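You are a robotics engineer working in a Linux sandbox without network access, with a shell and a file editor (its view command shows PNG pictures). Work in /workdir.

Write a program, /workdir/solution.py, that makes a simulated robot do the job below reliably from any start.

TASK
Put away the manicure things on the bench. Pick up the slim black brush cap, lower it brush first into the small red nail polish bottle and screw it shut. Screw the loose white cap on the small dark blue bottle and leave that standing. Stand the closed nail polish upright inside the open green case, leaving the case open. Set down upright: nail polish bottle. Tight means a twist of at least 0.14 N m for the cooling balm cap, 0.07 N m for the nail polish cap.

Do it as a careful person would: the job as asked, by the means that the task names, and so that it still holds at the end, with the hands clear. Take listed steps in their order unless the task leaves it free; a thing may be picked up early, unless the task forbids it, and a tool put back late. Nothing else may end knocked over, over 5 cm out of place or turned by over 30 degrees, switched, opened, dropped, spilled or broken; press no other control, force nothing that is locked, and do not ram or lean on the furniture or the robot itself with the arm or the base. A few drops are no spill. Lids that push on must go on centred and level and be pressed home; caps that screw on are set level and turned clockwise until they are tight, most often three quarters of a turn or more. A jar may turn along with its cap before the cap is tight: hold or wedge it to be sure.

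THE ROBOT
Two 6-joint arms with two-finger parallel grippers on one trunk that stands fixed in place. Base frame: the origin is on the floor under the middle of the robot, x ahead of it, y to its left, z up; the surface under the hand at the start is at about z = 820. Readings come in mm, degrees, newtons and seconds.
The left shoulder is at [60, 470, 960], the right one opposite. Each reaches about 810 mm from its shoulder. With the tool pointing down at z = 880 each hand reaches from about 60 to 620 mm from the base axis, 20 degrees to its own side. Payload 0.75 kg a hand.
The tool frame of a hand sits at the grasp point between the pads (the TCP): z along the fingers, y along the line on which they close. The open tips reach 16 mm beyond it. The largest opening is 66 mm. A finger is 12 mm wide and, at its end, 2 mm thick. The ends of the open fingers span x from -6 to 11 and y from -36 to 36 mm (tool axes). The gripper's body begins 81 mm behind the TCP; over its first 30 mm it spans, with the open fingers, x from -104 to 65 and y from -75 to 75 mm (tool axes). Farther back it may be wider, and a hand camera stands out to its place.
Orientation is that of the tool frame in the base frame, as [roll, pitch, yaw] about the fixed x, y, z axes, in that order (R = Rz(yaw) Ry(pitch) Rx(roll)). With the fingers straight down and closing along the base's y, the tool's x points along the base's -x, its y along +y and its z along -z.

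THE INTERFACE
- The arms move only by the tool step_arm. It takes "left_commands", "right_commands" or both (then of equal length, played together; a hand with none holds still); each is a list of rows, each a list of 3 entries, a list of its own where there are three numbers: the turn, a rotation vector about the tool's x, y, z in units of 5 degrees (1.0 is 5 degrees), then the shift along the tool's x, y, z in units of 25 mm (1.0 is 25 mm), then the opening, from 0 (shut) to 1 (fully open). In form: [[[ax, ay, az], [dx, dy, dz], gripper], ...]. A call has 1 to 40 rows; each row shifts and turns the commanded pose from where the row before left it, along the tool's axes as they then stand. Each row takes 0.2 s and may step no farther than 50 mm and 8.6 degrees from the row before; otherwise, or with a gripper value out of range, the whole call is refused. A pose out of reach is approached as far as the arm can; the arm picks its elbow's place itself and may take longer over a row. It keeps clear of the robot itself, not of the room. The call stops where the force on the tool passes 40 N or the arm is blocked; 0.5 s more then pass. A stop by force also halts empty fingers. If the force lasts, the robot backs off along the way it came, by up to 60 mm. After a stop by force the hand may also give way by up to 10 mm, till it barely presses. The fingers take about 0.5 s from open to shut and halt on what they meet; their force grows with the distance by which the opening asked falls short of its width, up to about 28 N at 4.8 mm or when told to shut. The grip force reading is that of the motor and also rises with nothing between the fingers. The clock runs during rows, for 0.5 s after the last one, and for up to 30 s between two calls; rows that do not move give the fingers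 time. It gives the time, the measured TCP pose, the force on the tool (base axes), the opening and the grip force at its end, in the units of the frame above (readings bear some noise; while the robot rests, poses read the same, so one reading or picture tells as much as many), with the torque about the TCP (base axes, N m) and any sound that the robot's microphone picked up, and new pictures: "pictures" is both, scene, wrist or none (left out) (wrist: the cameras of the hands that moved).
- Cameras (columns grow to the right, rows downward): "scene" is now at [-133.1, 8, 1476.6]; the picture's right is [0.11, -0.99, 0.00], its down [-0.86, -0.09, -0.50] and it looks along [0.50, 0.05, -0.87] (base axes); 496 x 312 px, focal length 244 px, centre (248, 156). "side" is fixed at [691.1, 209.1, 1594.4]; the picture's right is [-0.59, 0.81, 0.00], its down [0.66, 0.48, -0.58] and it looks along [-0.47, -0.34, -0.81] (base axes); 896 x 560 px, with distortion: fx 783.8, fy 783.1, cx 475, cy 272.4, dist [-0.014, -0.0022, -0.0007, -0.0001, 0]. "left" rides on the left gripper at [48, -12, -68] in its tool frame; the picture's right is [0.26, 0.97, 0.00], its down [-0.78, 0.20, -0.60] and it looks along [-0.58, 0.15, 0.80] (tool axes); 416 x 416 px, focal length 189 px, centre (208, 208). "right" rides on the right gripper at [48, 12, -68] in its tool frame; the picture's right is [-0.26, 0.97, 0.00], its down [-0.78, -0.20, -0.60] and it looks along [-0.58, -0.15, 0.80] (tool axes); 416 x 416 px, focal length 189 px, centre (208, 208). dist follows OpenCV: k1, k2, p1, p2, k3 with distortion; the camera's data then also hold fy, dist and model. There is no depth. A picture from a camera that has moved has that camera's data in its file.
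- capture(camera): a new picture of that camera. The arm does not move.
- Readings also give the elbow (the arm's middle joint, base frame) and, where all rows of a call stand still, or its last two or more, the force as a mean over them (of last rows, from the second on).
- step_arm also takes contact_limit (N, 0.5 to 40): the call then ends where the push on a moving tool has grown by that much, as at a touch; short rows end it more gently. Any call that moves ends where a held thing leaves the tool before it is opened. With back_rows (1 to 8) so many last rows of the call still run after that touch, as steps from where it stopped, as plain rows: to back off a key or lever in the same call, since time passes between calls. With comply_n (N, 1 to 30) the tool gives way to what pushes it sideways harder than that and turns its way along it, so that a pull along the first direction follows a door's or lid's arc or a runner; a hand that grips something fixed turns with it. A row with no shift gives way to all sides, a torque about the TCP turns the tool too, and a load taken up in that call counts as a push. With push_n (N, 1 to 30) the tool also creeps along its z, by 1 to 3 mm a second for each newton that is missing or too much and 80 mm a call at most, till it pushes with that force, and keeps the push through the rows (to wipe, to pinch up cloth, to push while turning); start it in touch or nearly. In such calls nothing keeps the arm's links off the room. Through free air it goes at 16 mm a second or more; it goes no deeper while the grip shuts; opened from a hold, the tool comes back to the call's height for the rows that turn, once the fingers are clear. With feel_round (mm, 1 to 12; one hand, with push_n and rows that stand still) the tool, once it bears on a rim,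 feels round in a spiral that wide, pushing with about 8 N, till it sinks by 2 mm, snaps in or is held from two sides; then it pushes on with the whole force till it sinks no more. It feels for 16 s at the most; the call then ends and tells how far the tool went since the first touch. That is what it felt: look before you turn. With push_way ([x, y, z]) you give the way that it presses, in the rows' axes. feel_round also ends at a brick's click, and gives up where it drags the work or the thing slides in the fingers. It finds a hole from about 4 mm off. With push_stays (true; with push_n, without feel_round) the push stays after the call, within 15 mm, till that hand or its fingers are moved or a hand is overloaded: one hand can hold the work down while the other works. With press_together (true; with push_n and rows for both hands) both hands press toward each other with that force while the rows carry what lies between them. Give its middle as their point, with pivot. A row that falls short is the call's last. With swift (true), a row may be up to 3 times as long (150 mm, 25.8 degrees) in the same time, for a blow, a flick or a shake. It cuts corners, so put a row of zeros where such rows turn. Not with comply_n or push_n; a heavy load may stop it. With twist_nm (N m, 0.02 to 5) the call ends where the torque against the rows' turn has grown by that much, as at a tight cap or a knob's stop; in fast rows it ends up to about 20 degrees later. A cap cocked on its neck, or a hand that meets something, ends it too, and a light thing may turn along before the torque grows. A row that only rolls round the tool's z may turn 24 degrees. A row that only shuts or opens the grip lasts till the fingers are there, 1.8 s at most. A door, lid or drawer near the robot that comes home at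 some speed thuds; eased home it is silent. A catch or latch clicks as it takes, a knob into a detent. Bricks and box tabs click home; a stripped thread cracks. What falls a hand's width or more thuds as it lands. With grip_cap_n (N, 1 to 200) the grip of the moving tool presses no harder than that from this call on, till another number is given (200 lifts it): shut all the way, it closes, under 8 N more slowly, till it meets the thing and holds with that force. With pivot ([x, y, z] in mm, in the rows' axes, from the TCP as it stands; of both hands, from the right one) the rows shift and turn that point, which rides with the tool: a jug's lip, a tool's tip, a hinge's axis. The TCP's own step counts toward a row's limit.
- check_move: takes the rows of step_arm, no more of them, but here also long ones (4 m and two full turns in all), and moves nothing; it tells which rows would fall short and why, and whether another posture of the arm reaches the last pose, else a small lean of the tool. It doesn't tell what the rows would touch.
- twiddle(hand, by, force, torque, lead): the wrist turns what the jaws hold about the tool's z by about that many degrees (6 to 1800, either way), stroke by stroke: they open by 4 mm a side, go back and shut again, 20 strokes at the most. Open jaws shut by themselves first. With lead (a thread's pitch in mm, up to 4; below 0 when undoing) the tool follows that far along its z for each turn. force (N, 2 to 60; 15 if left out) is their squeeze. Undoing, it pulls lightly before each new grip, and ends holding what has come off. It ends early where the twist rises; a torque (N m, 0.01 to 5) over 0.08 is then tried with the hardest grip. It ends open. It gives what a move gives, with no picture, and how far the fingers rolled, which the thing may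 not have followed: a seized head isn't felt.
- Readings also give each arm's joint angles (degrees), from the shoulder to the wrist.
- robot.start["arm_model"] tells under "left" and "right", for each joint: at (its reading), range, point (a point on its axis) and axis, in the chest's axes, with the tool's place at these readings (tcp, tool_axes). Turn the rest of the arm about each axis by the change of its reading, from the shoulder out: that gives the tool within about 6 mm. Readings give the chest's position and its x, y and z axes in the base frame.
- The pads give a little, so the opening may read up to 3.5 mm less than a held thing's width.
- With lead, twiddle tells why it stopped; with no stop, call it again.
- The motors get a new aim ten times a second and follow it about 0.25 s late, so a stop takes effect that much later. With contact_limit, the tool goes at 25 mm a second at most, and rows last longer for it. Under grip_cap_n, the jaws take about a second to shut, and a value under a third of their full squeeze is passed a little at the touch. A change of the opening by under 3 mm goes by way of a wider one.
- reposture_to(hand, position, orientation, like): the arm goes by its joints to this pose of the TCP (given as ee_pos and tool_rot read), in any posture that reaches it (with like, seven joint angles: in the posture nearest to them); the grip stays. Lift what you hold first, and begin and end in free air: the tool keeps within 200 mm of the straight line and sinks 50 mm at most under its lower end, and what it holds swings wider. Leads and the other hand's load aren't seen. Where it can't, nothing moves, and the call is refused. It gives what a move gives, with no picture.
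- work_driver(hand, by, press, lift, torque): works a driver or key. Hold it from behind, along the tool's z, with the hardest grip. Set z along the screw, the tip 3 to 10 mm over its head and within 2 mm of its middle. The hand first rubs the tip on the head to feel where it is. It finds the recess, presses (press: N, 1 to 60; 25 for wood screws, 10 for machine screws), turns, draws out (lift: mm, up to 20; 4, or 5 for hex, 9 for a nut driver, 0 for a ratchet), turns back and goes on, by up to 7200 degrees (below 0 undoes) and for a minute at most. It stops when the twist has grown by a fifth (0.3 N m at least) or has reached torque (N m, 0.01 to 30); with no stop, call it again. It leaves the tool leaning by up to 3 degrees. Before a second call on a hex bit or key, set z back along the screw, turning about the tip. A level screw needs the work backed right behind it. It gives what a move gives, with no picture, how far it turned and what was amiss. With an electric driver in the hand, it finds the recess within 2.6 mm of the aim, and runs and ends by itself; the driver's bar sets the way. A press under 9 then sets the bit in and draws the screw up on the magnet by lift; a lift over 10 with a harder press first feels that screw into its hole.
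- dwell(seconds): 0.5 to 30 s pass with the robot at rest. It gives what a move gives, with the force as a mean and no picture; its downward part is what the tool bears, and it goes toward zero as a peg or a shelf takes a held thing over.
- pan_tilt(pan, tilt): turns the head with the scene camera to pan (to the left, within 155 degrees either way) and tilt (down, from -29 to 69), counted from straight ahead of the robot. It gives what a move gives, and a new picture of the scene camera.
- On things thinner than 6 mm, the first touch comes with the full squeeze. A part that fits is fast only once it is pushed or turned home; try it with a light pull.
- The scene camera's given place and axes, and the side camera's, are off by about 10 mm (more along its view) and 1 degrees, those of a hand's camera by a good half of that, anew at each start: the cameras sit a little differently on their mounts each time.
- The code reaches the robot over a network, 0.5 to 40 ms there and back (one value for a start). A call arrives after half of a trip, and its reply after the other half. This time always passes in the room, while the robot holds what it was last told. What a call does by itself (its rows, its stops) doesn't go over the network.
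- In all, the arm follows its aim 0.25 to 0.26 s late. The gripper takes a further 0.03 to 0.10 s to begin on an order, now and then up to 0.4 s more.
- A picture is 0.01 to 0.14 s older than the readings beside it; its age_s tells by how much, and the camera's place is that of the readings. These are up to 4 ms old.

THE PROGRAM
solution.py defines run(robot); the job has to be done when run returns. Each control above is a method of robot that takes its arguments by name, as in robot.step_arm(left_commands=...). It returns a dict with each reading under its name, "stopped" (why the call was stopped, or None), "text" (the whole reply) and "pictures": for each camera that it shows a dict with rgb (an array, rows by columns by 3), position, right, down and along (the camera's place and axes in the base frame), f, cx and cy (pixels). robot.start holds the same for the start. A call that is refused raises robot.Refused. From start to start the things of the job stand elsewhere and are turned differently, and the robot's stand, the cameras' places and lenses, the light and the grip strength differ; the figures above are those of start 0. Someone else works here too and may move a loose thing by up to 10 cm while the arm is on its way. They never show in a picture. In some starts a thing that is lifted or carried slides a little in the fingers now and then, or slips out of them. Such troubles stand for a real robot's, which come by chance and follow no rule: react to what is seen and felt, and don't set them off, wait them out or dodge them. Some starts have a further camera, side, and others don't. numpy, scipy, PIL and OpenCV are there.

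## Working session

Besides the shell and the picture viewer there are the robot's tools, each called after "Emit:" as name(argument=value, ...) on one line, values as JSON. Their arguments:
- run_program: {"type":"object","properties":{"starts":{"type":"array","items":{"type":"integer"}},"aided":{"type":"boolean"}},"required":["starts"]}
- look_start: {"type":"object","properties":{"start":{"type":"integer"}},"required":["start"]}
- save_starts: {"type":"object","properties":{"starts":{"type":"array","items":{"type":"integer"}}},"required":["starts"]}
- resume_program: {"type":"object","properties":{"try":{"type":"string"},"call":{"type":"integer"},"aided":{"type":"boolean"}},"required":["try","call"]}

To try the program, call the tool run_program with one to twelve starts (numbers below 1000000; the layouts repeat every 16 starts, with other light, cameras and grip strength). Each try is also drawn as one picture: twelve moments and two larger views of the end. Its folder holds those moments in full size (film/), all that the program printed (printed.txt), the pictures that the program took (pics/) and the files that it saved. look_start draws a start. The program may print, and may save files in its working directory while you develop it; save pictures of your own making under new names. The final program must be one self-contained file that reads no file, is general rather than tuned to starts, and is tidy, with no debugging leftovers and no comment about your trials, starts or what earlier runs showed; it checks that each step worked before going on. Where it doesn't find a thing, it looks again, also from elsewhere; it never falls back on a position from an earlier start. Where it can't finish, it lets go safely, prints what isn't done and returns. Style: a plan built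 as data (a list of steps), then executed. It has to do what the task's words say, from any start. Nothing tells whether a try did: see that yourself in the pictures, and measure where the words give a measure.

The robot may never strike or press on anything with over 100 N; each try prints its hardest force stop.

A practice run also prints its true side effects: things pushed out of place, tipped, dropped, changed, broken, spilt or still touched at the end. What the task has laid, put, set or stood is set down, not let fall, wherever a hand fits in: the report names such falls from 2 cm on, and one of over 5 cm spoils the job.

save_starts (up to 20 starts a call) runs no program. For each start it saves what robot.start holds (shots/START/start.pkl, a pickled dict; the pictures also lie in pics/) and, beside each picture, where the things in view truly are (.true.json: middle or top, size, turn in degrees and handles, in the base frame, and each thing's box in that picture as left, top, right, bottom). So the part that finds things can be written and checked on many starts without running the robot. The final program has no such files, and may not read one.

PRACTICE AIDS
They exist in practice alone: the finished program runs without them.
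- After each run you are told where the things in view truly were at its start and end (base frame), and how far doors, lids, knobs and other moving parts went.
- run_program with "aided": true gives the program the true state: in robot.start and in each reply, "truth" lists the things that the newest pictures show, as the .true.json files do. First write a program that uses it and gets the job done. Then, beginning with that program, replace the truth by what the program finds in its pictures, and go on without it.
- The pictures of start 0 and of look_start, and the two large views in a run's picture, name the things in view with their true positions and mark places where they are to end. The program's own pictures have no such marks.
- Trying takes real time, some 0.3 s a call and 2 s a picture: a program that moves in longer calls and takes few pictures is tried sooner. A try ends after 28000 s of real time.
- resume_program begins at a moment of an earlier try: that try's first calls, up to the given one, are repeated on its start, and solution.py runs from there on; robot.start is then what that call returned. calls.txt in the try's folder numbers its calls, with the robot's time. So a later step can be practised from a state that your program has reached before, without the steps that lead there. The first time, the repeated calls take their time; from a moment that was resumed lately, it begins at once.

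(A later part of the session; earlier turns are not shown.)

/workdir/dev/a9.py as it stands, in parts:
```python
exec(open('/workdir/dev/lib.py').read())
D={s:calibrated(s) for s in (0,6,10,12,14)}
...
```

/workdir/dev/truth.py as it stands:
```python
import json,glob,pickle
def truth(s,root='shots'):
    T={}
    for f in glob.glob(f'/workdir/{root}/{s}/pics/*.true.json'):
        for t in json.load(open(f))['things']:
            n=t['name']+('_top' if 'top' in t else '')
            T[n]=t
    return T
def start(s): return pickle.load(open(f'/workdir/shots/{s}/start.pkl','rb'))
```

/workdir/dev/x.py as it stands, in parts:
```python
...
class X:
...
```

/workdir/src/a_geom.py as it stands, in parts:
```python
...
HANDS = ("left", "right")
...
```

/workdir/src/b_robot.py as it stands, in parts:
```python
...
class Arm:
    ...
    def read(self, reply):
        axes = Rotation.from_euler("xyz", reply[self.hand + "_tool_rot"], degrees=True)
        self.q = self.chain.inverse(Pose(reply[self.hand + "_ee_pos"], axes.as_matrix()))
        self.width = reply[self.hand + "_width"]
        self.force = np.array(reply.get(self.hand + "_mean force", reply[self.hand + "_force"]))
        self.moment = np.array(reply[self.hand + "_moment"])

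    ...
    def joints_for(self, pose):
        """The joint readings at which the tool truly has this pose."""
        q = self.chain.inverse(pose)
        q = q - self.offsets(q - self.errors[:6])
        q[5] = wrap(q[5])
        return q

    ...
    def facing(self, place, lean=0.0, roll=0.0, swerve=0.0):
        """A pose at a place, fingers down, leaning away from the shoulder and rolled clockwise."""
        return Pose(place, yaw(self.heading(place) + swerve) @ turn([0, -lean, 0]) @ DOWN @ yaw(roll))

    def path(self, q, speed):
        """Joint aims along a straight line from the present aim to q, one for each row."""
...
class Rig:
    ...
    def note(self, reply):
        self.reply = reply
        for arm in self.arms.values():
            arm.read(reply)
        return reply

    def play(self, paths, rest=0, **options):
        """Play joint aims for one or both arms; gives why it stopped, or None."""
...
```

```bash
cd /workdir; cat src/a_geom.py src/b_robot.py
```

```text
import itertools

import cv2
import numpy as np
from scipy.ndimage import map_coordinates
from scipy.spatial.transform import Rotation

HANDS = ("left", "right")
UP = np.array([0.0, 0.0, 1.0])
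DOWN = np.diag([-1.0, 1.0, -1.0])


class Trouble(Exception):
    """A step did not work out."""


# ------------------------------------------------------------------ geometry

def turn(vector):
    """Rotation matrix of a rotation vector in degrees."""
    return cv2.Rodrigues(np.radians(np.asarray(vector, float)))[0]


def turn_of(matrix):
    return Rotation.from_matrix(matrix).as_rotvec(degrees=True)


def yaw(angle):
    return turn([0, 0, angle])


def norm(vector):
    return float(np.linalg.norm(vector))


def unit(vector):
    return np.asarray(vector, float) / (norm(vector) + 1e-12)


def wrap(angle, period=360.0):
    return (angle + period / 2) % period - period / 2


def bearing(vector):
    return float(np.degrees(np.arctan2(vector[1], vector[0])))


def angle_between(a, b):
    return float(np.degrees(np.arctan2(norm(np.cross(a, b)), np.dot(a, b))))


def swing(a, b):
    """The shortest rotation that takes direction a to direction b."""
    return turn(unit(np.cross(a, b)) * angle_between(a, b))


class Pose:
    """A rigid transform: place p in mm and axes R."""

    def __init__(self, p=(0, 0, 0), R=None):
        self.p = np.array(p, float)
        self.R = np.eye(3) if R is None else np.array(R, float)

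    def __matmul__(self, other):
        return Pose(self.p + self.R @ other.p, self.R @ other.R)

    def __call__(self, points):
        return np.asarray(points, float) @ self.R.T + self.p

    def inverse(self):
        return Pose(-self.R.T @ self.p, self.R.T)

    def shifted(self, shift):
        return Pose(self.p + shift, self.R)

    def toward(self, other, part):
        return Pose(self.p + part * (other.p - self.p),
                    self.R @ turn(part * turn_of(self.R.T @ other.R)))


def least_squares(residuals, x, spread, rounds=4, scale=2.0, centre=None):
    """Robust Gauss-Newton fit with a Gaussian prior; gives the fit and its covariance."""
    x = np.array(x, float)
    spread = np.asarray(spread, float)
    centre = x.copy() if centre is None else centre
    for _ in range(rounds):
        r = residuals(x)
        J = np.stack([(residuals(x + 1e-3 * e) - r) / 1e-3 for e in np.eye(len(x))], 1)
        w = 1 / (1 + (r / scale) ** 2)
        H = J.T @ (J * w[:, None]) + np.diag(spread ** -2)
        x = x - np.linalg.solve(H, J.T @ (w * r) + (x - centre) / spread ** 2)
    return x, np.linalg.inv(H)


# ---------------------------------------------------------------- kinematics

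class Chain:
    """The six joints of one arm: waist, shoulder, elbow and a spherical wrist."""

    def __init__(self, model, chest):
        used = [j for j, axis in enumerate(model["axis"]) if norm(axis) > 0.5]
        self.used = used
        points = np.array(model["point"])[used] + chest
        self.limits = np.array(model["range"])[used]
        self.shoulder = points[1]
        self.upper = norm(points[2] - points[1])
        self.fore = norm(points[4] - points[2])
        self.hand = norm(np.array(model["tcp"]) + chest - points[4])
        self.sense = np.sign(model["axis"][used[0]][2])
        rise = (points[2] - points[1])[2] / self.upper
        ahead = np.cross(model["axis"][used[1]], UP) @ (points[2] - points[1])
        self.crook = np.sign(ahead) * np.degrees(np.arccos(rise)) - model["at"][used[1]]

    def links(self, q):
        """The elbow's place, the wrist's place and the tool's pose at joint angles q."""
        s = self.sense
        R = yaw(s * q[0])
        elbow = self.shoulder + R @ turn([0, q[1] + self.crook, 0])[:, 2] * self.upper
        R = R @ turn([0, q[1] + q[2], 0])
        wrist = elbow + R[:, 2] * self.fore
        R = R @ yaw(s * q[3]) @ turn([0, q[4], 0]) @ yaw(s * q[5])
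        return elbow, wrist, Pose(wrist + R[:, 2] * self.hand, R)

    def forward(self, q):
        return self.links(q)[2]

    def stretch(self, pose):
        """How far the wrist is from the arm's full stretch, in mm."""
        return self.upper + self.fore - norm(pose.p - pose.R[:, 2] * self.hand - self.shoulder)

    def inverse(self, pose):
        """Joint angles for a pose, elbow up and wrist bent down."""
        d = pose.p - pose.R[:, 2] * self.hand - self.shoulder
        a, b, c = self.upper, self.fore, min(norm(d), self.upper + self.fore - 0.01)
        heading = bearing(d)
        bend = np.degrees(np.arccos(np.clip((c * c - a * a - b * b) / (2 * a * b), -1, 1)))
        lean = angle_between(d, UP) - np.degrees(np.arcsin(b * np.sin(np.radians(bend)) / c))
        W = (yaw(heading) @ turn([0, lean + bend, 0])).T @ pose.R
        s = self.sense
        return np.array([s * heading, lean - self.crook, bend + self.crook,
                         s * bearing(W[:, 2]), angle_between(W[:, 2], UP),
                         s * bearing([-W[2, 0], W[2, 1]])])


# ----------------------------------------------------------------- the robot

FULL_OPEN = 66.0
JOINT_LAG = np.array([0.10, 0.50, 0.36, 0.20, 0.25, 0.30])  # degrees lost to friction
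JOINT_FINE = np.array([0.015, 0.03, 0.04, 0.08, 0.06, 0.3])  # degrees not worth a move


class Arm:
    """One arm with its calibration: joint offsets, sag and the hand camera's mount."""

    def __init__(self, hand, start):
        self.hand = hand
        self.side = 1.0 if hand == "left" else -1.0
        self.chain = Chain(start["arm_model"][hand], np.round(start["chest position"]))
        self.errors = np.zeros(len(CALIBRATION_SPREAD))
        self.read(start)
        self.aim = self.q.copy()
        self.grip = self.width
        picture = start["pictures"][hand]
        axes = np.c_[picture["right"], picture["down"], picture["along"]]
        camera = Pose(picture["position"], Rotation.from_matrix(axes).as_matrix())
        self.mount = self.chain.forward(self.q).inverse() @ camera

    def read(self, reply):
        axes = Rotation.from_euler("xyz", reply[self.hand + "_tool_rot"], degrees=True)
        self.q = self.chain.inverse(Pose(reply[self.hand + "_ee_pos"], axes.as_matrix()))
        self.width = reply[self.hand + "_width"]
        self.force = np.array(reply.get(self.hand + "_mean force", reply[self.hand + "_force"]))
        self.moment = np.array(reply[self.hand + "_moment"])

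    def offsets(self, q, errors=None):
        """What has to be added to the read joint angles q to get the true ones."""
        e = self.errors if errors is None else errors
        fore, hand = np.sin(np.radians([q[1] + q[2], q[1] + q[2] + q[4]]))
        bracket = np.radians(q[5])
        sag = [0, e[12] * np.sin(np.radians(q[1])), e[13] * (fore - 1),
               e[14] * np.sin(bracket), e[15] * hand + e[16] * np.cos(bracket), 0]
        return e[:6] + sag

    def tool_at(self, q, errors=None):
        return self.chain.forward(q + self.offsets(q, errors))

    def eye(self, errors=None):
        """The camera's pose in the tool frame."""
        e = self.errors if errors is None else errors
        return Pose(self.mount.p + e[6:9], turn(e[9:12]) @ self.mount.R)

    @property
    def pose(self):
        return self.tool_at(self.q)

    def joints_for(self, pose):
        """The joint readings at which the tool truly has this pose."""
        q = self.chain.inverse(pose)
        q = q - self.offsets(q - self.errors[:6])
        q[5] = wrap(q[5])
        return q

    def reaches(self, pose, spare=8.0):
        q = self.joints_for(pose)
        low, high = self.chain.limits.T
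        return (self.chain.stretch(pose) > spare and q[4] > 14 and abs(q[3]) < 75
                and bool(np.all((q > low + 6) & (q < high - 6))))

    def heading(self, place):
        return bearing(np.asarray(place)[:2] - self.chain.shoulder[:2])

    def facing(self, place, lean=0.0, roll=0.0, swerve=0.0):
        """A pose at a place, fingers down, leaning away from the shoulder and rolled clockwise."""
        return Pose(place, yaw(self.heading(place) + swerve) @ turn([0, -lean, 0]) @ DOWN @ yaw(roll))

    def path(self, q, speed):
        """Joint aims along a straight line from the present aim to q, one for each row."""
        plain = np.array([1, 1, 1, 1, 1, 0])
        a, b = self.chain.forward(self.aim * plain), self.chain.forward(q * plain)
        degrees = norm(turn_of(a.R.T @ b.R)) + abs(q[5] - self.aim[5])
        rows = int(max(norm(b.p - a.p) / (0.2 * speed), degrees / 8.0)) + 1
        aims = []
        for part in np.arange(1, rows + 1) / rows:
            roll = self.chain.sense * (self.aim[5] + part * (q[5] - self.aim[5]))
            aim = self.chain.inverse(a.toward(b, part) @ Pose(R=yaw(roll)))
            aims.append(aim)
        return aims

    def rows(self, aims):
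        rows, last = [], self.chain.forward(self.aim)
        for aim in aims:
            pose = self.chain.forward(aim)
            step = last.inverse() @ pose
            rows.append([list(turn_of(step.R) / 5), list(step.p / 25),
                         float(np.clip(self.grip / FULL_OPEN, 0, 1))])
            last = pose
        return rows


class Rig:
    """Both arms, moved in true coordinates."""

    def __init__(self, robot):
        self.robot = robot
        self.arms = {hand: Arm(hand, robot.start) for hand in HANDS}
        self.reply = robot.start

    def note(self, reply):
        self.reply = reply
        for arm in self.arms.values():
            arm.read(reply)
        return reply

    def play(self, paths, rest=0, **options):
        """Play joint aims for one or both arms; gives why it stopped, or None."""
        length = max(len(aims) for aims in paths.values()) + rest
        paths = {arm: aims + [aims[-1]] * (length - len(aims)) for arm, aims in paths.items()}
        for first in range(0, length, 40):
            part = {arm: aims[first:first + 40] for arm, aims in paths.items()}
            commands = {arm.hand + "_commands": arm.rows(aims) for arm, aims in part.items()}
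            stopped = self.note(self.robot.step_arm(**commands, **options))["stopped"]
            for arm, aims in part.items():
                arm.aim = arm.q.copy() if stopped else aims[-1]
            if stopped:
                return stopped
        return None

    def move(self, goals, speed=120.0, rest=1):
        """Move through free air to {arm: pose}, allowing for each joint's friction."""
        paths, before = {}, {}
        for arm, pose in goals.items():
            q = arm.joints_for(pose)
            way = q - arm.q
            before[arm] = arm.q
            paths[arm] = arm.path(q + JOINT_LAG * np.sign(way) * (abs(way) > JOINT_FINE), speed)
        stopped = self.play(paths, rest)
        if stopped:
            raise Trouble("the arm was stopped: " + stopped)
        for arm in goals:
            moved = arm.q - before[arm]
            ran = abs(moved) > 0.4 * JOINT_LAG
            arm.aim = np.where(ran, arm.aim + 0.5 * (arm.q + JOINT_LAG * np.sign(moved) - arm.aim), arm.aim)

    def settle(self, arm, pose, within=0.5, point=(0, 0, 0), speed=120.0, tries=7):
        """Move until a point of the tool is within so many mm of where the pose puts it."""
        for _ in range(tries):
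            self.move({arm: pose}, speed)
            off = norm(arm.pose(point) - pose(point))
            if off < within and angle_between(arm.pose.R[:, 2], pose.R[:, 2]) < 0.6:
                break
        return off

    def set_grip(self, arm, width, rest=1, **options):
        arm.grip = width
        return self.play({arm: [arm.aim]}, rest, **options)

    def look(self, arm):
        reply = self.robot.capture(camera=arm.hand)
        return View(arm, reply["pictures"][arm.hand])
```

```bash
cd /workdir; cat src/c_calib.py src/d_shapes.py
```

```text
# --------------------------------------------------- pictures and calibration

# Joint offsets, camera place, camera turn and sag terms: how far each may be off.
CALIBRATION_SPREAD = np.array([1.2, 0.7, 0.7, 3, 2, 4] + [5] * 3 + [0.5] * 3 + [0.3, 0.2, 0.06, 0.2, 0.06])
BENCH_ABOUT = 820.0

# The straight edges of a finger's outline near its tip: x, y beyond the half opening, z.
FINGER_EDGES = np.array([[[13.0, 12.26, -8.46], [8.09, 1.98, 15.54]],
                         [[6.5, 0.17, 15.54], [-1.72, 0.14, 15.54]],
                         [[-1.72, 0.14, 15.54], [-14.51, 3.63, -20.46]]])
FINGER_BODY = np.array([[8.1, 0, 15.6], [8.1, 2, 15.6], [-1.8, 0, 15.6], [-1.8, 2, 15.6],
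                        [17.5, 21.5, -30], [17.5, 4.5, -30], [-18, 4.5, -30], [-18, 21.5, -30],
                        [22, 32, -50], [22, 6.5, -50], [-22, 6.5, -50], [-22, 32, -50]])


def finger(points, side, width):
    return (points + [0, width / 2, 0]) * [1, side, 1]


def sample(image, pixels):
    return map_coordinates(image, [pixels[..., 1], pixels[..., 0]], order=1, mode="nearest")


def find_edges(image, pixels, normals, reach, either_way=False):
    """Along each normal, the nearby place where the image rises most, and that rise."""
    t = np.arange(-reach - 2, reach + 2.01, 0.25)
    values = sample(image, pixels[:, None] + t[:, None] * normals[:, None])
    rise, t = values[:, 8:] - values[:, :-8], t[4:-4]
    rise = abs(rise) if either_way else rise
    best = np.argmax((rise * (1 - 0.3 * abs(t) / reach))[:, 4:-4], 1) + 4
    peak = rise[np.arange(len(pixels)), best]
    weight = np.maximum(rise - 0.5 * peak[:, None], 0) * (abs(np.arange(len(t)) - best[:, None]) <= 7)
    offset = (weight * t).sum(1) / (weight.sum(1) + 1e-9)
    return pixels + normals * offset[:, None], peak


class View:
    """A picture of a hand camera, balanced so that the bench is white."""

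    def __init__(self, arm, picture):
        self.arm, self.q, self.width = arm, arm.q.copy(), arm.width
        self.f = picture["f"]
        self.centre = np.array([picture["cx"], picture["cy"]]) - 0.5
        rgb = np.asarray(picture["rgb"], np.float32)
        self.size = np.array(rgb.shape[1::-1])
        upper = rgb[:rgb.shape[0] // 2].reshape(-1, 3)
        light = upper[upper.mean(1) >= np.percentile(upper.mean(1), 50)]
        self.rgb = rgb / np.median(light, 0)
        self.grey = self.rgb.mean(2)
        tint = cv2.blur(np.ptp(self.rgb, axis=2) / (self.grey + 1e-3), (3, 3))
        self.bench = (self.grey > 0.45) & (tint < 0.2)
        self.update()

    def update(self):
        self.tool = self.arm.tool_at(self.q)
        self.camera = self.tool @ self.arm.eye()

    def project(self, points, camera=None):
        camera = camera or self.camera
        local = (np.asarray(points) - camera.p) @ camera.R
        return local[..., :2] / np.maximum(local[..., 2:], 1.0) * self.f + self.centre

    def on_level(self, pixels, z, camera=None):
        """Where the rays through these pixels meet the level z."""
        camera = camera or self.camera
        flat = (np.asarray(pixels) - self.centre) / self.f
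        rays = np.concatenate([flat, np.ones(flat.shape[:-1] + (1,))], -1) @ camera.R.T
        return camera.p + rays * (z - camera.p[2]) / np.minimum(rays[..., 2:], -1e-3)

    def inside(self, pixels, margin=2):
        return np.all((pixels > margin) & (pixels < self.size - 1 - margin), -1)

    def fingers(self, grow=2):
        """Mask of what the hand's own fingers hide."""
        mask = np.zeros(self.grey.shape, np.uint8)
        for side in (-1, 1):
            pixels = self.project(finger(FINGER_BODY, side, self.width), self.arm.eye())
            cv2.fillConvexPoly(mask, cv2.convexHull(np.round(pixels).astype(np.int32)), 1)
        return cv2.dilate(mask, np.ones((2 * grow + 1,) * 2, np.uint8)) > 0

    def from_above(self, images, corner, shape, z, step=1.0):
        """Resample images on a level grid; the last result marks the cells that are seen well."""
        x, y = np.meshgrid(corner[0] + step * np.arange(shape[1]), corner[1] + step * np.arange(shape[0]))
        pixels = self.project(np.stack([x, y, np.full_like(x, z)], -1)).astype(np.float32)
        steep = np.hypot(x - self.camera.p[0], y - self.camera.p[1]) < 1.5 * (self.camera.p[2] - z)
        maps = [cv2.remap(np.float32(image), pixels[..., 0], pixels[..., 1], cv2.INTER_LINEAR)
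                for image in images]
        return maps + [steep & self.inside(pixels)]


class Grain:
    """The grain of the bench top as one view shows it, at 1 mm a cell."""

    SIZE = 420

    def __init__(self, view, z):
        self.view, self.z = view, z
        self.corner = np.round(view.on_level(view.centre * [1, 0.62], z)[:2]) - self.SIZE // 2
        clean = cv2.erode(np.uint8(view.bench), np.ones((7, 7), np.uint8))
        shade, clean, seen = view.from_above([np.log(view.rgb[..., 1:].mean(2) + 0.02), clean],
                                             self.corner, (self.SIZE,) * 2, z)
        self.valid = np.float32((clean > 0.99) & seen)
        fine, coarse = (cv2.GaussianBlur(shade * self.valid, (0, 0), s)
                        / (cv2.GaussianBlur(self.valid, (0, 0), s) + 1e-6) for s in (1.2, 4.0))
        self.image = np.clip((fine - coarse) * self.valid, -0.04, 0.04)

    def match(self, other, search, half=16):
        """Pixels of the two views that show the same spots of the bench, or None."""
        dx, dy = (self.corner - other.corner).astype(int)
        wide, found = half + search, []
        for y, x in itertools.product(range(half, self.SIZE - half, 22), repeat=2):
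            u, v = x + dx, y + dy
            if min(u, v) < wide or max(u, v) >= self.SIZE - wide:
                continue
            patch = np.s_[y - half:y + half + 1, x - half:x + half + 1]
            if (self.valid[patch].mean() < 0.9
                    or other.valid[v - half:v + half + 1, u - half:u + half + 1].mean() < 0.75):
                continue
            score = cv2.matchTemplate(other.image[v - wide:v + wide + 1, u - wide:u + wide + 1],
                                      self.image[patch], cv2.TM_CCOEFF_NORMED)
            _, best, _, (i, j) = cv2.minMaxLoc(score)
            if best < 0.6 or not (0 < i < 2 * search and 0 < j < 2 * search):
                continue
            s = score[j - 1:j + 2, i - 1:i + 2].astype(float)
            mixed = (s[2, 2] + s[0, 0] - s[0, 2] - s[2, 0]) / 4
            curve = [[s[1, 2] + s[1, 0] - 2 * best, mixed], [mixed, s[2, 1] + s[0, 1] - 2 * best]]
            if np.linalg.det(curve) > 1e-9:
                fine = -np.linalg.solve(curve, [s[1, 2] - s[1, 0], s[2, 1] - s[0, 1]]) / 2
                found.append([x, y, x + i - search + fine[0], y + j - search + fine[1]])
        if len(found) < 8:
            return None
        found = np.array(found) + np.tile(self.corner, 2)
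        _, good = cv2.findHomography(found[:, :2], found[:, 2:], cv2.RANSAC, 1.2)
        if good is None or good.sum() < 8:
            return None
        found = found[good.ravel() > 0]
        z = np.full(len(found), self.z)
        return self.view.project(np.c_[found[:, :2], z]), other.view.project(np.c_[found[:, 2:], z])


def finger_outline(view, eye):
    """Points on the fingers' straight edges (tool frame), their pixels and outward normals."""
    points, normals = [], []
    for side in (-1, 1):
        for a, b in finger(FINGER_EDGES, side, view.width):
            along = unit(np.diff(view.project([a, b], eye), axis=0)[0])
            parts = np.linspace(0.15, 0.85, 5 if a[2] == b[2] else 10)
            points += [a + part * (b - a) for part in parts]
            normals += [-side * np.array([along[1], -along[0]])] * len(parts)
    return np.array(points), view.project(points, eye), np.array(normals)


class Calibration:
    """Fits both arms' errors and the bench's height to the bench's grain and the fingers' outlines."""

    def __init__(self, arms):
        self.arms = list(arms.values())
        self.z = BENCH_ABOUT
        self.views, self.matches, self.outlines = [], [], []

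    def find_mount(self, arm, views):
        """Place the camera on its hand from pictures of the open, empty fingers."""
        def contrast(shift):
            eye = Pose(arm.mount.p + shift, arm.mount.R)
            total = 0.0
            for view, (points, _, normals) in zip(views, outlines):
                pixels = view.project(points, eye)
                total += np.sum(np.minimum(sample(view.grey, pixels + 3 * normals), 0.6)
                                - np.minimum(sample(view.grey, pixels - 3 * normals), 0.6))
            return total

        outlines = [finger_outline(view, arm.mount) for view in views]
        grid = itertools.product(np.arange(-15, 16, 2.0), np.arange(-14, 15, 2.0), range(-15, 16, 5))
        arm.errors[6:9] = max(grid, key=contrast)
        for reach in (5, 3, 2):
            edges = [self.finger_edges(view, reach) for view in views]
            arm.errors, _ = least_squares(
                lambda e: np.concatenate([self.finger_misfit(edge, e) for edge in edges]),
                arm.errors, CALIBRATION_SPREAD, centre=np.zeros_like(arm.errors))
        self.outlines += edges

    @staticmethod
    def finger_edges(view, reach):
        points, pixels, normals = finger_outline(view, view.arm.eye())
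        found, rise = find_edges(view.grey, pixels, normals, reach)
        good = (rise > 0.25) & (sample(view.grey, found - 2 * normals) < 0.4)
        return view, points[good], found[good], normals[good]

    @staticmethod
    def finger_misfit(edge, errors):
        view, points, found, normals = edge
        return np.sum((view.project(points, view.arm.eye(errors)) - found) * normals, 1) / 0.5

    def add(self, views, searches=(4,)):
        """Match new views with the nearest others and fit everything anew."""
        older, kept = list(self.views), list(self.matches)
        self.views += views
        for search in searches:
            for view in views:
                view.update()
            spots = np.array([v.on_level(v.centre * [1, 0.6], self.z) for v in self.views])
            pairs = set()
            for i in range(len(older), len(self.views)):
                order = [j for j in np.argsort(np.linalg.norm(spots - spots[i], axis=1)) if j != i]
                across = [j for j in order if self.views[j].arm is not self.views[i].arm]
                pairs |= {(min(i, j), max(i, j)) for j in order[:4] + across[:1]}
            grains = {i: Grain(self.views[i], self.z) for i in set(itertools.chain(*pairs))}
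            found = [(self.views[i], self.views[j], grains[i].match(grains[j], search)) for i, j in pairs]
            self.matches = kept + [match for match in found if match[2]]
            self.fit(scale=2.0 if search < 10 else 6.0, rounds=3 if search < 10 else 7)

    def fit(self, scale, rounds):
        n = len(CALIBRATION_SPREAD)

        def misfit(x):
            errors = {arm: x[k * n:(k + 1) * n] for k, arm in enumerate(self.arms)}
            eyes = {arm: arm.eye(e) for arm, e in errors.items()}
            cameras = {v: v.arm.tool_at(v.q, errors[v.arm]) @ eyes[v.arm] for v in self.views}
            parts = [(b.project(a.on_level(in_a, x[-1], cameras[a]), cameras[b]) - in_b).ravel() / 1.5
                     for a, b, (in_a, in_b) in self.matches]
            return np.concatenate(parts + [self.finger_misfit(e, errors[e[0].arm]) for e in self.outlines])

        x = np.concatenate([arm.errors for arm in self.arms] + [[self.z]])
        x, _ = least_squares(misfit, x, np.r_[CALIBRATION_SPREAD, CALIBRATION_SPREAD, 3.0], rounds, scale,
                             centre=np.r_[np.zeros(2 * n), BENCH_ABOUT])
        for k, arm in enumerate(self.arms):
            arm.errors = x[k * n:(k + 1) * n]
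        self.z = x[-1]
        self.error = 1.5 * float(np.median(abs(misfit(x))))
        for view in self.views:
            view.update()


# -------------------------------------------------------- shapes of the things

def ring(radius, z, n=40):
    a = np.arange(n) * 2 * np.pi / n
    return np.c_[radius * np.cos(a), radius * np.sin(a), np.full(n, z)]


def lathe(*profile):
    return np.vstack([ring(radius, z) for radius, z in profile])


def cushion(a, b, bulge, z, scale=1.0):
    """A rectangle with half sides a and b whose sides bulge outward."""
    t = np.linspace(-1, 1, 9)[:-1]
    half = np.r_[np.c_[a - bulge * t * t, (b - bulge) * t], np.c_[-(a - bulge) * t, b - bulge * t * t]]
    return np.c_[scale * np.r_[half, -half], np.full(32, z)]


def rounded(a, b, radius, z):
    """A rectangle with half sides a and b and round corners."""
    arc = ring(radius, z, 32)
    return arc + np.sign(arc[(np.arange(32) // 8) * 8 + 4]) * [a - radius, b - radius, 0]


class Shape:
    """A thing's form, standing on z = 0: convex parts, rims seen from above and its colour cue.

    A cue is a mix of the colour channels that is lower inside the outline than outside.
    """

    def __init__(self, height, parts, cue, rims=(), weakest=0.12, either_way=False):
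        self.height, self.parts, self.cue, self.rims = height, parts, np.array(cue), rims
        self.weakest, self.either_way = weakest, either_way
        self.points = np.vstack(parts)


def outline(shape, pose, view):
    """Points along what the view sees of a shape's outline: (points, pixels, normals, cue) for each kind."""
    hulls = []
    for part in shape.parts:
        pixels = view.project(pose(part))
        order = cv2.convexHull(np.float32(pixels), returnPoints=False).ravel()
        hulls.append((part[order], pixels[order]))
    local_eye = pose.inverse()(view.camera.p)
    loops = [(hull, shape.cue, k) for k, hull in enumerate(hulls)]
    for rim, cue in shape.rims:
        if local_eye[2] > rim[0, 2] + 10:
            pixels = view.project(pose(rim))
            order = cv2.convexHull(np.float32(pixels), returnPoints=False).ravel()
            loops.append(((rim[order], pixels[order]), np.array(cue), None))
    hidden, result = view.fingers(), []
    for (corners, pixels), cue, k in loops:
        steps = np.roll(pixels, -1, 0) - pixels
        ends = np.r_[0, np.cumsum(np.linalg.norm(steps, axis=1))]
        at = np.linspace(0, ends[-1], int(np.clip(ends[-1] / 2, 12, 90)), endpoint=False) + 0.1
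        i = np.searchsorted(ends, at) - 1
        part = ((at - ends[i]) / (ends[i + 1] - ends[i]))[:, None]
        points = corners[i] + part * (np.roll(corners, -1, 0)[i] - corners[i])
        normals = steps[i][:, ::-1] * [1, -1] / (ends[i + 1] - ends[i])[:, None]
        spots = view.project(pose(points))
        keep = view.inside(spots, 4)
        keep[keep] = ~hidden[tuple(np.round(spots[keep]).astype(int).T[::-1])]
        for j, (_, other) in enumerate(hulls):
            if k is not None and j != k:
                keep &= [cv2.pointPolygonTest(np.float32(other), tuple(map(float, s)), True) < -1.5
                         for s in spots]
        result.append((points[keep], spots[keep], normals[keep], cue))
    return result


def edges_of(shape, pose, view, reach):
    """The picture's edges along an outline, and how many points were tried."""
    found, tried = [], 0
    for points, spots, normals, cue in outline(shape, pose, view):
        if len(points):
            edge, rise = find_edges(view.rgb @ cue, spots, normals, reach, shape.either_way)
            good = rise > shape.weakest
            found.append((points[good], edge[good], normals[good]))
            tried += len(points)
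    return [np.vstack(column) for column in zip(*found)] if found else None, tried


def fit_shape(shape, views, place, spread, reaches=(6, 3, 2), start=None):
    """Fit a shape to its outline in some views; place(x, view) gives its pose for parameters x.

    Gives the parameters and the share of the outline that the pictures bear out.
    """
    x = np.zeros(len(spread)) if start is None else np.array(start, float)
    share = 0.0
    for reach in reaches:
        edges = [(view,) + edges_of(shape, place(x, view), view, reach) for view in views]
        tried = sum(count for _, _, count in edges)
        edges = [(view, *edge) for view, edge, _ in edges if edge is not None]
        if sum(len(edge[1]) for edge in edges) < 8:
            return x, 0.0

        def misfit(x):
            return np.concatenate([np.sum((view.project(place(x, view)(points)) - found) * normals, 1)
                                   for view, points, found, normals in edges]) / 0.6

        x, _ = least_squares(misfit, x, spread, 3, scale=reach / 2, centre=np.zeros(len(spread)))
        share = np.sum(abs(misfit(x)) < 1.6) / tried
    return x, share


def case_lid(opening=120.0):
    plate = np.vstack([rounded(49.7, 34, 17, z) for z in (-1.3, 2.3)]) - [0, 34, 0]
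    return Pose([0, 34, 37.7], turn([-opening, 0, 0]))(plate)


GREY = [1 / 3] * 3
POLISH = Shape(35.0, [np.vstack([cushion(13.1, 13.1, 2.4, z, scale) for z, scale in
                                 [(0, 0.92), (2, 1), (31, 1), (33, 0.86), (35.5, 0.3)]])],
               cue=[-1, 1, 0], rims=[(cushion(13.1, 13.1, 2.4, 35.5, 0.3), [1, 0, 0])])
BRUSH = Shape(60.0, [lathe((7.3, 28.3), (7.3, 58.2), (6.2, 59.7))], cue=GREY)
BALM = Shape(68.0, [lathe((15, 0), (15.6, 2), (15.6, 36), (14, 41), (11.5, 47)), lathe((8.4, 52), (8.4, 68.3))],
             cue=[1, 0, -0.3])
WHITE = Shape(17.5, [lathe((11.45, 0), (11.45, 17.4))], cue=GREY, rims=[(ring(11.45, 17.4), GREY)],
              weakest=0.05, either_way=True)
CASE = Shape(36.0, [np.vstack([rounded(49.7, 34, 17, z) for z in (0, 35.7)]), case_lid()],
             cue=[0.5, -1, 0.5], weakest=0.05)
```

```bash
cd /workdir; cat dev/x.py dev/e3.py dev/mk.sh dev/lib.py
```

```text
# experiment harness
import os
class X:
    def __init__(s,robot,state=None):
        s.robot=robot; s.pics=[]; s.n=0; s.log=[]
        if state:
            d=pickle.load(open(state,'rb')); s.rig=Rig.__new__(Rig); s.rig.robot=robot; s.rig.arms=d['arms']; s.z=d['z']; s.T=d['T']; s.rig.note(robot.start)
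        else:
            s.rig=Rig(robot); s.T={}; s.survey()
        s.L,s.R=s.rig.arms['left'],s.rig.arms['right']
    def survey(s):
        rig=s.rig; L,R=rig.arms['left'],rig.arms['right']; F=turn([0,-20,0])@DOWN; V=[]; W=[]
        for x,yr,yl in [(310,-320,70),(310,-200,200),(310,-70,330),(410,-90,330),(410,-300,90)]:
            rig.move({R:Pose([x,yr,1030],F),L:Pose([x,yl,1030],F)},170,2); V+=[rig.look(a) for a in(L,R)]
        for roll,g in [(-100,66),(0,45),(100,66)]:
            L.grip=R.grip=g
            rig.move({a:a.facing([350,200*a.side,980],0,-a.side*roll) for a in(L,R)},170,2); W+=[rig.look(a) for a in(L,R)]
        C=Calibration(rig.arms)
        for a in(L,R): C.find_mount(a,[v for v in W if v.arm is a])
        C.add(V+W,(28,4)); s.z=C.z; s.V=V+W; print('cal',C.error,C.z)
        for n,sh in [('nail polish bottle',POLISH),('cooling balm bottle',BALM),('nail polish cap',BRUSH),('cooling balm cap',WHITE),('travel soap case',CASE)]:
            t=[t for t in s.robot.start['truth'] if t['name']==n and 'centre' in t][0]
            s.T[n]=Pose(np.r_[t['centre'][:2],s.z],yaw(t['yaw'])); s.refit(n,sh,[v for v in s.V if norm(v.camera.p-s.T[n].p)<340],(8,4,2))
    def refit(s,n,sh,vs,reaches=(4,2),zs=.01):
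        P=s.T[n]; place=lambda x,v:Pose(P.p+[x[0],x[1],x[3]],P.R@yaw(x[2]))
        x,share=fit_shape(sh,vs,place,[10,10,10 if sh in(POLISH,CASE) else .01,zs],reaches); s.T[n]=place(x,None); print('fit',n,x,'%.2f'%share)
    def save(s,name): pickle.dump(dict(arms=s.rig.arms,z=s.z,T=s.T),open(name,'wb')); print('STATE',name,'t',s.rig.reply.get('clock'))
    def show(s,a,tag=''):
        r=s.rig.reply; p=a.pose
        print(tag,'t%.1f'%r['clock'],'p',(p.p-[0,0,s.z]).round(1),'tilt',np.degrees(p.R[:2,2]).round(1),'q6 %.1f lag6 %.2f'%(a.q[5],a.aim[5]-a.q[5]),'F',a.force.round(0),'Mz %.2f'%a.moment[2],'w',a.width,r[a.hand+'_grasp_force'],r['stopped'] or '',[l for l in r['text'].split('\n') if 'sound' in l.lower() or 'heard' in l.lower()] or '')
    def truth(s,*names):
        print('   truth',[(t['name'][-10:],t['centre'],t['yaw'],t['tilt'])+tuple((k,t[k]) for k in t if k not in('name','centre','yaw','tilt','size','foot_top_z','box')) for t in s.rig.reply.get('truth',[]) if t['name'] in names and 'centre' in t])
    def snap(s,a,P,half=45):
        v=s.rig.look(a); d=(np.array(P)-v.camera.p)@v.camera.R[:,2]; im=crop(v,P,half*189/d,260)[::-1,::-1].copy()
        cv2.putText(im,str(len(s.pics)),(3,14),0,.5,(255,0,255),1); s.pics.append(im); s.log.append(v); return v
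    def done(s,n=6):
        if s.pics: sheet(s.pics,n,'sheet.png'); sheet(s.pics,n)
        pickle.dump(s.log,open('views.pkl','wb'))
def run(robot):
    x=X(robot); rig,L,R=x.rig,x.L,x.R; B='nail polish cap'; P='nail polish bottle'
    try:
        x.save('/workdir/dev/s0_cal.pkl')
        b=x.T[B].p; r=x.T[P].p; vs=[]
        rig.move({L:L.facing([330,-10,990],40)}); rig.move({L:L.facing([345,-60,925],40,swerve=10)})
        for roll in(-60,30):
            print('settle',rig.settle(R,R.facing(b+[0,0,100],0,roll))); vs.append(x.snap(R,b+[0,0,40]))
        x.refit(B,BRUSH,vs,zs=2); x.refit(P,POLISH,vs,zs=2); b=x.T[B].p; r=x.T[P].p
        R.grip=34
        for dz in(80,52):
            g=R.facing(b+[0,0,dz],0,-40)
            for i in range(4): rig.move({R:g},60); print('  it',(R.pose.p-g.p).round(1),turn_of(R.pose.R@g.R.T).round(1))
            x.snap(R,b+[0,0,40])
        x.snap(L,b+[0,0,40])
        rig.set_grip(R,19); x.show(R,'near')
        rig.set_grip(R,0,3); x.show(R,'shut'); x.snap(R,b+[0,0,30]); x.snap(L,b+[0,0,40]); x.truth(B)
        rig.settle(R,R.facing(b+[0,0,102],0,-40),speed=60); x.show(R,'lift'); x.snap(R,b+[0,0,80]); x.snap(L,b+[0,0,90]); x.truth(B)
        for dz in(50,39):
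            print('settle',rig.settle(R,R.facing(r+[0,0,52+dz],0,-40),.4,(0,0,52),60)); x.show(R,'over'); x.snap(R,r+[0,0,35],30); x.snap(L,r+[0,0,50]); x.truth(B,P)
        x.save('/workdir/dev/s0_over.pkl')
    finally: x.done()
#!/bin/bash
# build an experiment
cd /workdir; (cat src/*.py; sed '/^for _f in/d' dev/lib.py; cat dev/x.py $1; echo; echo 'import __main__
for _k in ("Arm","Chain","Pose","View"): globals()[_k].__module__="__main__"; setattr(__main__,_k,globals()[_k])') > solution.py
import glob,pickle,sys,time,json
sys.path.insert(0,'/workdir/dev')
for _f in sorted(glob.glob('/workdir/src/*.py')): exec(compile(open(_f).read(),_f,'exec'))
np.set_printoptions(precision=2,suppress=True,linewidth=170)
def load003(s):
    L=pickle.load(open(f'/workdir/runs/003_start{s}/log.pkl','rb')); arms={h:Arm(h,L[0]['r']) for h in HANDS}; Vs=[]
    for l in L[1:]:
        for h in HANDS:
            if h in l['r']['pictures']:
                arms[h].read(l['r']); v=View(arms[h],l['r']['pictures'][h]); v.tag=l['tag']; Vs.append(v)
    return arms,Vs
from truth import truth
def calibrated(s):
    arms,Vs=load003(s); E,z=pickle.load(open(f'/workdir/dev/cal{s}.pkl','rb'))
    for h in HANDS: arms[h].errors=E[h]
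    for v in Vs: v.update()
    return arms,Vs,z
def crop(v,P,half=24,out=240,marks=()):
    c=v.project(P); k=out/(2*half); M=np.array([[k,0,out/2-k*c[0]],[0,k,out/2-k*c[1]]])
    im=cv2.warpAffine(np.uint8(np.clip(v.rgb*215,0,255)),M,(out,out),flags=cv2.INTER_CUBIC)
    for pts,col in marks:
        for u in np.atleast_2d(pts): cv2.circle(im,tuple(np.round((M@[*u,1])*4).astype(int)),4,col,-1,cv2.LINE_AA,2)
    return im
def sheet(ims,n,name='/workdir/v/a.png'):
    ims=ims+[ims[0]*0]*(-len(ims)%n); cv2.imwrite(name,np.vstack([np.hstack(ims[i:i+n]) for i in range(0,len(ims),n)])[...,::-1])
```

View /workdir/runs/004_start0/sheet.png

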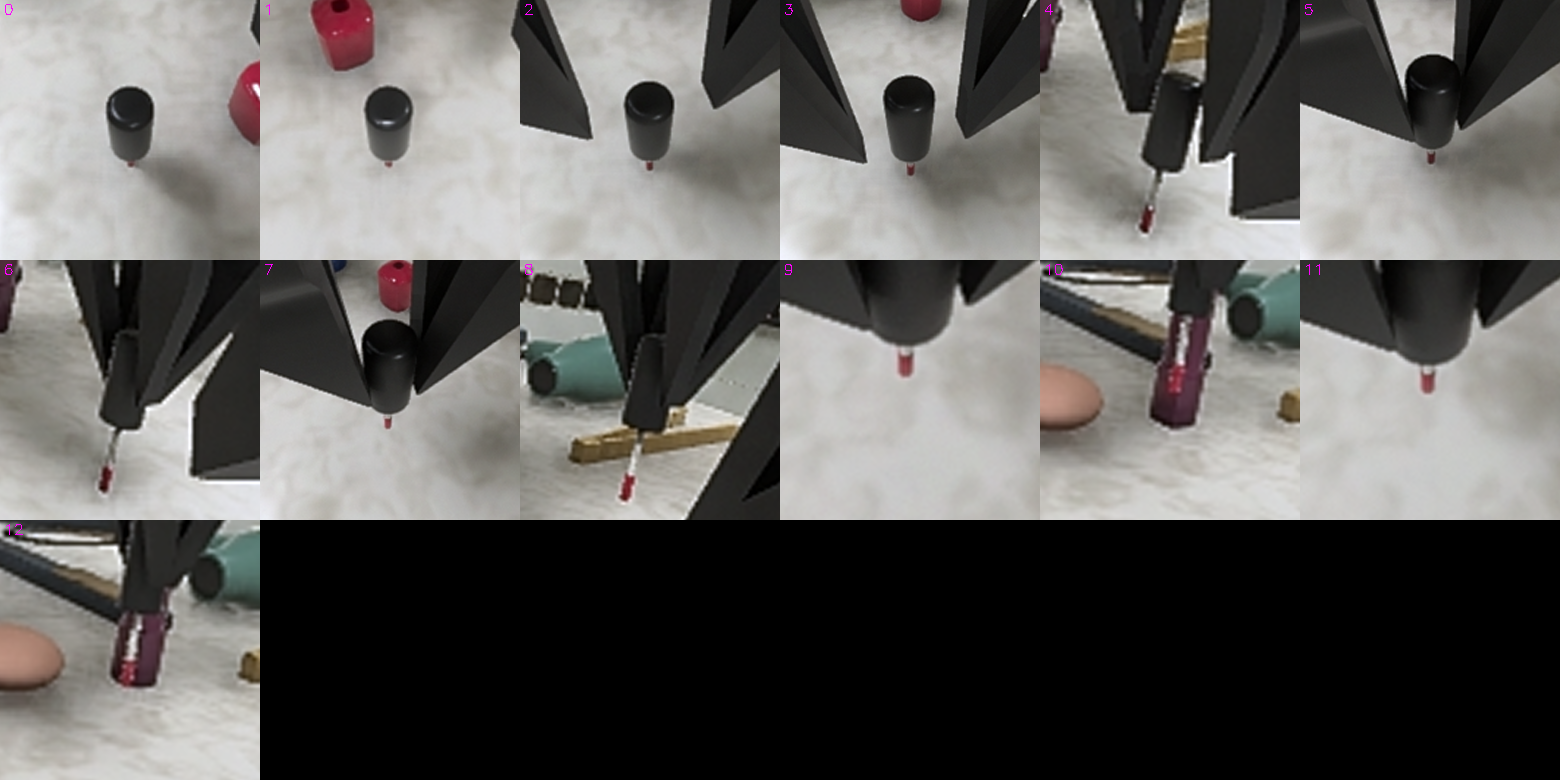

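```bash
cd /workdir; awk 'NR<=3 || (NR>=22 && NR<=28)' runs/004_start0/calls.txt | cut -c1-150; cat runs/004_start0/printed.txt | head -12 | cut -c1-150
cat > dev/e4.py <<'EOF'
def run(robot):
    x=X(robot,'/workdir/dev/s0_cal.pkl'); rig,L,R=x.rig,x.L,x.R; log=[]; rng=np.random.default_rng(1)
    def rec(tag,n):
        r=rig.reply; log.append(dict(tag=tag,n=n,t=r['clock'],**{a.hand:dict(aim=a.aim.copy(),q=a.q.copy(),F=a.force.copy(),M=a.moment.copy(),j=r[a.hand+'_joint angles']) for a in(L,R)}))
    def step(d,rest,tag):
        rig.play({a:[a.aim+d] for a in(L,R)},rest); rec(tag,rest)
    for pl in([420,200,960],[330,50,1000]):
        rig.play({a:a.path(a.joints_for(a.facing([pl[0],pl[1]*a.side+(0 if pl[1]>100 or a is R else 200),pl[2]],0,0)),100) for a in(L,R)}); rec('go',0)
        for i in range(5): step(0,0,'wait')
        for s in(2,4,8): rig.note(robot.dwell(seconds=s)); rec('dwell',s)
        for sg in(1,-1,1):
            for i in range(12): step(sg*np.array([.05,.15,.1,.08,.08,.1]),0,'ramp')
        for i in range(40): step(rng.normal(size=6)*np.array([.2,.8,.5,.3,.3,.5]),int(rng.integers(0,3)),'rand')
    pickle.dump(log,open('/workdir/dev/id0.pkl','wb'))
EOF
dev/mk.sh dev/e4.py
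```

```text
1 2.4 s step_arm
2 2.4 s capture
3 2.4 s capture
22 24.0 s step_arm
23 24.0 s capture
24 24.0 s capture
25 33.2 s step_arm
26 35.1 s step_arm
27 40.0 s step_arm
28 40.9 s step_arm
cal 0.15657004460146595 822.1469362295439
fit nail polish bottle [-1.08 -3.67 -1.53  0.  ] 0.89
fit cooling balm bottle [-0.13 -3.52 -0.   -0.  ] 0.84
fit nail polish cap [-1.82 -3.28  0.   -0.  ] 1.00
fit cooling balm cap [-0.04 -2.63  0.   -0.  ] 0.77
fit travel soap case [ 2.59 -2.98 -0.5  -0.  ] 0.76
STATE /workdir/dev/s0_cal.pkl t 24.0
settle 0.44847706614115584
settle 1.7724979826233622
fit nail polish cap [ 0.32  0.2   0.   -1.01] 0.99
fit nail polish bottle [-0.09 -0.03 -1.01  0.32] 0.85
  it [ 2.2 -1.   0.3] [-0.2 -0.1  0.3]
```

Emit:
resume_program(try="004_start0", call=24)

```text
start 0: the program ran to its end; ended at 194 s after 170 calls; force stops 0; side effects: none; picture: runs/005_start0/film.png
truly, at the start (base frame, mm): nail polish bottle middle [462.0, -185.0, 837.0], turned -163.0 degrees; cooling balm bottle middle [430.0, -12.0, 854.0], turned -52.0 degrees; travel soap case top [339.0, 160.0, 823.0], turned 179.0 degrees; travel soap case lid middle [338.0, 108.0, 887.0], turned to 120.0 degrees (shut 0.0, open 140.0); travel soap case middle [339.0, 160.0, 838.0], turned 179.0 degrees; cooling balm cap middle [340.0, 0.0, 829.0], turned -90.0 degrees; hand soap pump middle [554.0, 250.0, 975.0], slid to -0.0 (shut 0.0, open 12.0); nail polish cap middle [400.0, -200.0, 850.0], turned -90.0 degrees; hand soap bottle middle [565.0, 250.0, 886.0], turned -90.0 degrees; mouthwash cap middle [555.0, 370.0, 982.0], turned -90.0 degrees; mouthwash bottle middle [555.0, 370.0, 904.0], turned -90.0 degrees; lipstick cap middle [540.0, -270.0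, 871.0], turned -90.0 degrees; wax pot middle [590.0, -72.0, 864.0], turned -110.0 degrees; nail tip stand middle [640.0, 155.0, 833.0], turned -90.0 degrees; makeup sponge middle [555.0, -200.0, 834.0]; lipstick middle [540.0, -270.0, 853.0], turned -90.0 degrees
truly, at the end (base frame, mm): nail polish bottle middle [462.0, -185.0, 837.0], turned -163.0 degrees; cooling balm bottle middle [430.0, -12.0, 854.0], turned -52.0 degrees; travel soap case top [339.0, 160.0, 823.0], turned 179.0 degrees; cooling balm cap middle [340.0, 0.0, 829.0], turned -90.0 degrees; travel soap case lid middle [338.0, 108.0, 887.0], turned to 120.0 degrees (shut 0.0, open 140.0); travel soap case middle [339.0, 160.0, 838.0], turned 179.0 degrees; nail polish cap middle [400.0, -200.0, 850.0], turned -90.0 degrees; hand soap pump middle [554.0, 250.0, 975.0], slid to -0.0 (shut 0.0, open 12.0); mouthwash cap middle [555.0, 370.0, 982.0], turned -90.0 degrees; hand soap bottle middle [565.0, 250.0, 886.0], turned -90.0 degrees; mouthwash bottle middle [555.0, 370.0, 904.0], turned -90.0 degrees; wax pot middle [590.0, -72.0, 864.0], turned -110.0 degrees; makeup sponge middle [555.0, -200.0, 834.0]; lipstick cap middle [540.0, -270.0, 871.0], turned -90.0 degrees; toothbrush key middle [653.0, 285.0, 920.0], slid to -0.0 (shut 0.0, open 3.0); lipstick middle [540.0, -270.0, 853.0], turned -90.0 degrees
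truly, parts that move: travel soap case lid turns from 0 (shut) to 140 (open) degrees: 120 at the start, 120 to 120 on the way, 120 at the end; hand soap pump slides from 0 (shut) to 12 (open) mm: -0 at the start, -0 to -0 on the way, -0 at the end; sprung arm of the tongs turns from 0 (shut) to 12 (open) degrees: 12 at the start, 12 to 12 on the way, 12 at the end; right bench drawer slides from 0 (shut) to 400 (open) mm: 0 at the start, 0 to 0 on the way, 0 at the end; middle bench drawer slides from 0 (shut) to 400 (open) mm: 0 at the start, 0 to 0 on the way, 0 at the end; toothbrush key slides from 0 (shut) to 3 (open) mm: -0 at the start, -0 to -0 on the way, -0 at the end
```

```bash
cd /workdir; cat > dev/a10.py <<'EOF'
exec(open('/workdir/dev/lib.py').read())
log=pickle.load(open('/workdir/dev/id0.pkl','rb'))
W,H=1500,170; im=np.full((H*6,W,3),255,np.uint8); 
for h,ca,cq in(('right',(255,0,0),(0,0,0)),):
  for j in range(6):
    for k in(0,1):
        l=log[k*85:(k+1)*85]; a=np.array([e[h]['aim'][j] for e in l]); q=np.array([e[h]['q'][j] for e in l]); m=a[:45].mean()
        sc=70/max(abs(a-m).max(),1e-3)
        for arr,c in((a,ca),(q,cq)):
            pts=np.c_[k*750+np.arange(len(a))*8.6+5,H*j+85-(arr-m)*sc].astype(np.int32); cv2.polylines(im,[pts],False,c,1,cv2.LINE_AA)
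        cv2.putText(im,'j%d range %.2f'%(j,70/sc),(k*750+5,H*j+15),0,.45,(0,0,255),1)
cv2.imwrite('/workdir/v/a.png',im[...,::-1])
for h in HANDS:
  print(h)
  for i in list(range(0,9))+[14,20,26,32,38,44]:
    e=log[i]; print(e['tag'],'%.1f'%e['t'],e[h]['aim']-e[h]['q'],e[h]['F'].round(1),e[h]['M'])
EOF
python dev/a10.py
```

```text
left
go 27.6 [-0.23  1.12 -0.24 -0.02  0.04 -0.34] [-15.   10.3  -4.9] [-0.25 -0.22  0.07]
wait 28.3 [-0.24  0.95 -0.   -0.01 -0.13 -0.25] [-15.4  10.5  -5.2] [-0.27 -0.26  0.09]
wait 29.0 [-0.23  0.93  0.04 -0.01 -0.15 -0.24] [-12.8   9.   -4.2] [-0.24 -0.22  0.09]
wait 29.7 [-0.23  0.98  0.   -0.02 -0.07 -0.24] [-12.    8.   -3.4] [-0.22 -0.22  0.02]
wait 30.4 [-0.21  0.95  0.05 -0.02 -0.08 -0.22] [-11.2   7.4  -3.3] [-0.21 -0.17  0.04]
wait 31.1 [-0.2   0.94  0.09 -0.02 -0.11 -0.22] [-10.5   7.   -2.8] [-0.18 -0.19  0.06]
dwell 33.6 [-0.16  0.9   0.19 -0.02 -0.17 -0.18] [-9.6  6.4 -2.3] [-0.18 -0.17  0.04]
dwell 38.1 [-0.13  0.84  0.3  -0.02 -0.22 -0.15] [-7.6  4.9 -1.4] [-0.17 -0.1   0.06]
dwell 46.6 [-0.12  0.82  0.27 -0.02 -0.17 -0.13] [-5.3  3.5 -0.4] [-0.09 -0.08  0.05]
ramp 51.1 [0.05 1.06 0.67 0.06 0.03 0.3 ] [ 4.3 -2.1  5.8] [ 0.07  0.13 -0.04]
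ramp 55.5 [ 0.01  1.19  0.62  0.07 -0.1   0.22] [ 0.7 -0.2  5.5] [ 0.08  0.12 -0.04]
ramp 59.7 [-0.13  0.1   0.19 -0.26 -0.56  0.25] [-7.8  5.  -3.9] [0.13 0.12 0.  ]
ramp 64.3 [-0.09 -0.69  0.21 -0.24 -0.44  0.02] [-5.3  3.9 -7.4] [-0.13 -0.34  0.02]
ramp 68.8 [ 0.13  0.27  0.62 -0.14 -0.17  0.51] [ 4.3 -2.8  2. ] [ 0.03 -0.1  -0.03]
ramp 73.1 [ 0.06  1.11  0.61  0.09 -0.11  0.36] [ 3.6 -2.9  6.1] [ 0.21  0.26 -0.06]
right
go 27.6 [-0.08  0.59 -0.43 -0.06 -0.1  -0.07] [-11.5  -9.2  -3.4] [-0.03  0.11 -0.04]
wait 28.3 [-0.07  0.54 -0.33 -0.06 -0.15 -0.06] [-12.2  -8.9  -2.7] [-0.02  0.09 -0.01]
wait 29.0 [-0.07  0.51 -0.27 -0.06 -0.18 -0.06] [-12.1  -8.3  -2.1] [ 0.    0.07 -0.04]
wait 29.7 [-0.04  0.52 -0.28 -0.06 -0.08 -0.03] [-11.2  -8.1  -1.9] [-0.01  0.09 -0.02]
wait 30.4 [-0.04  0.49 -0.24 -0.06 -0.09 -0.03] [-10.4  -7.3  -1.9] [ 0.    0.06 -0.03]
wait 31.1 [-0.04  0.48 -0.2  -0.05 -0.12 -0.12] [-9.9 -6.8 -1.6] [ 0.01  0.07 -0.01]
dwell 33.6 [-0.02  0.47 -0.2  -0.05 -0.02 -0.1 ] [-8.9 -6.4 -1.2] [0.   0.06 0.  ]
dwell 38.1 [ 0.01  0.39 -0.06 -0.05 -0.06 -0.07] [-7.2 -5.  -0.6] [ 0.01  0.06 -0.01]
dwell 46.6 [ 0.05  0.25  0.12 -0.06 -0.12 -0.04] [-5.  -3.4  0.2] [ 0.    0.05 -0.04]
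ramp 51.1 [0.09 0.61 0.4  0.12 0.13 0.38] [ 1.  -0.7  4.6] [ 0.13 -0.15  0.05]
ramp 55.5 [0.08 0.64 0.13 0.04 0.26 0.19] [ 0.8 -1.7  3.1] [ 0.17 -0.26  0.  ]
ramp 59.7 [-0.08 -0.3  -0.24 -0.   -0.11  0.13] [-0.5 -0.1 -0.6] [-0.15  0.37 -0.02]
ramp 64.3 [-0.07 -1.18  0.01 -0.06 -0.38  0.14] [-3.6 -1.8 -6.3] [ 0.3  -0.25 -0.04]
ramp 68.8 [ 0.04 -0.2   0.29  0.1  -0.45  0.13] [-1.9 -1.7 -0.9] [-0.14  0.02  0.03]
ramp 73.1 [0.05 0.6  0.17 0.05 0.06 0.35] [2.9 0.7 4. ] [-0.09  0.11  0.  ]
```

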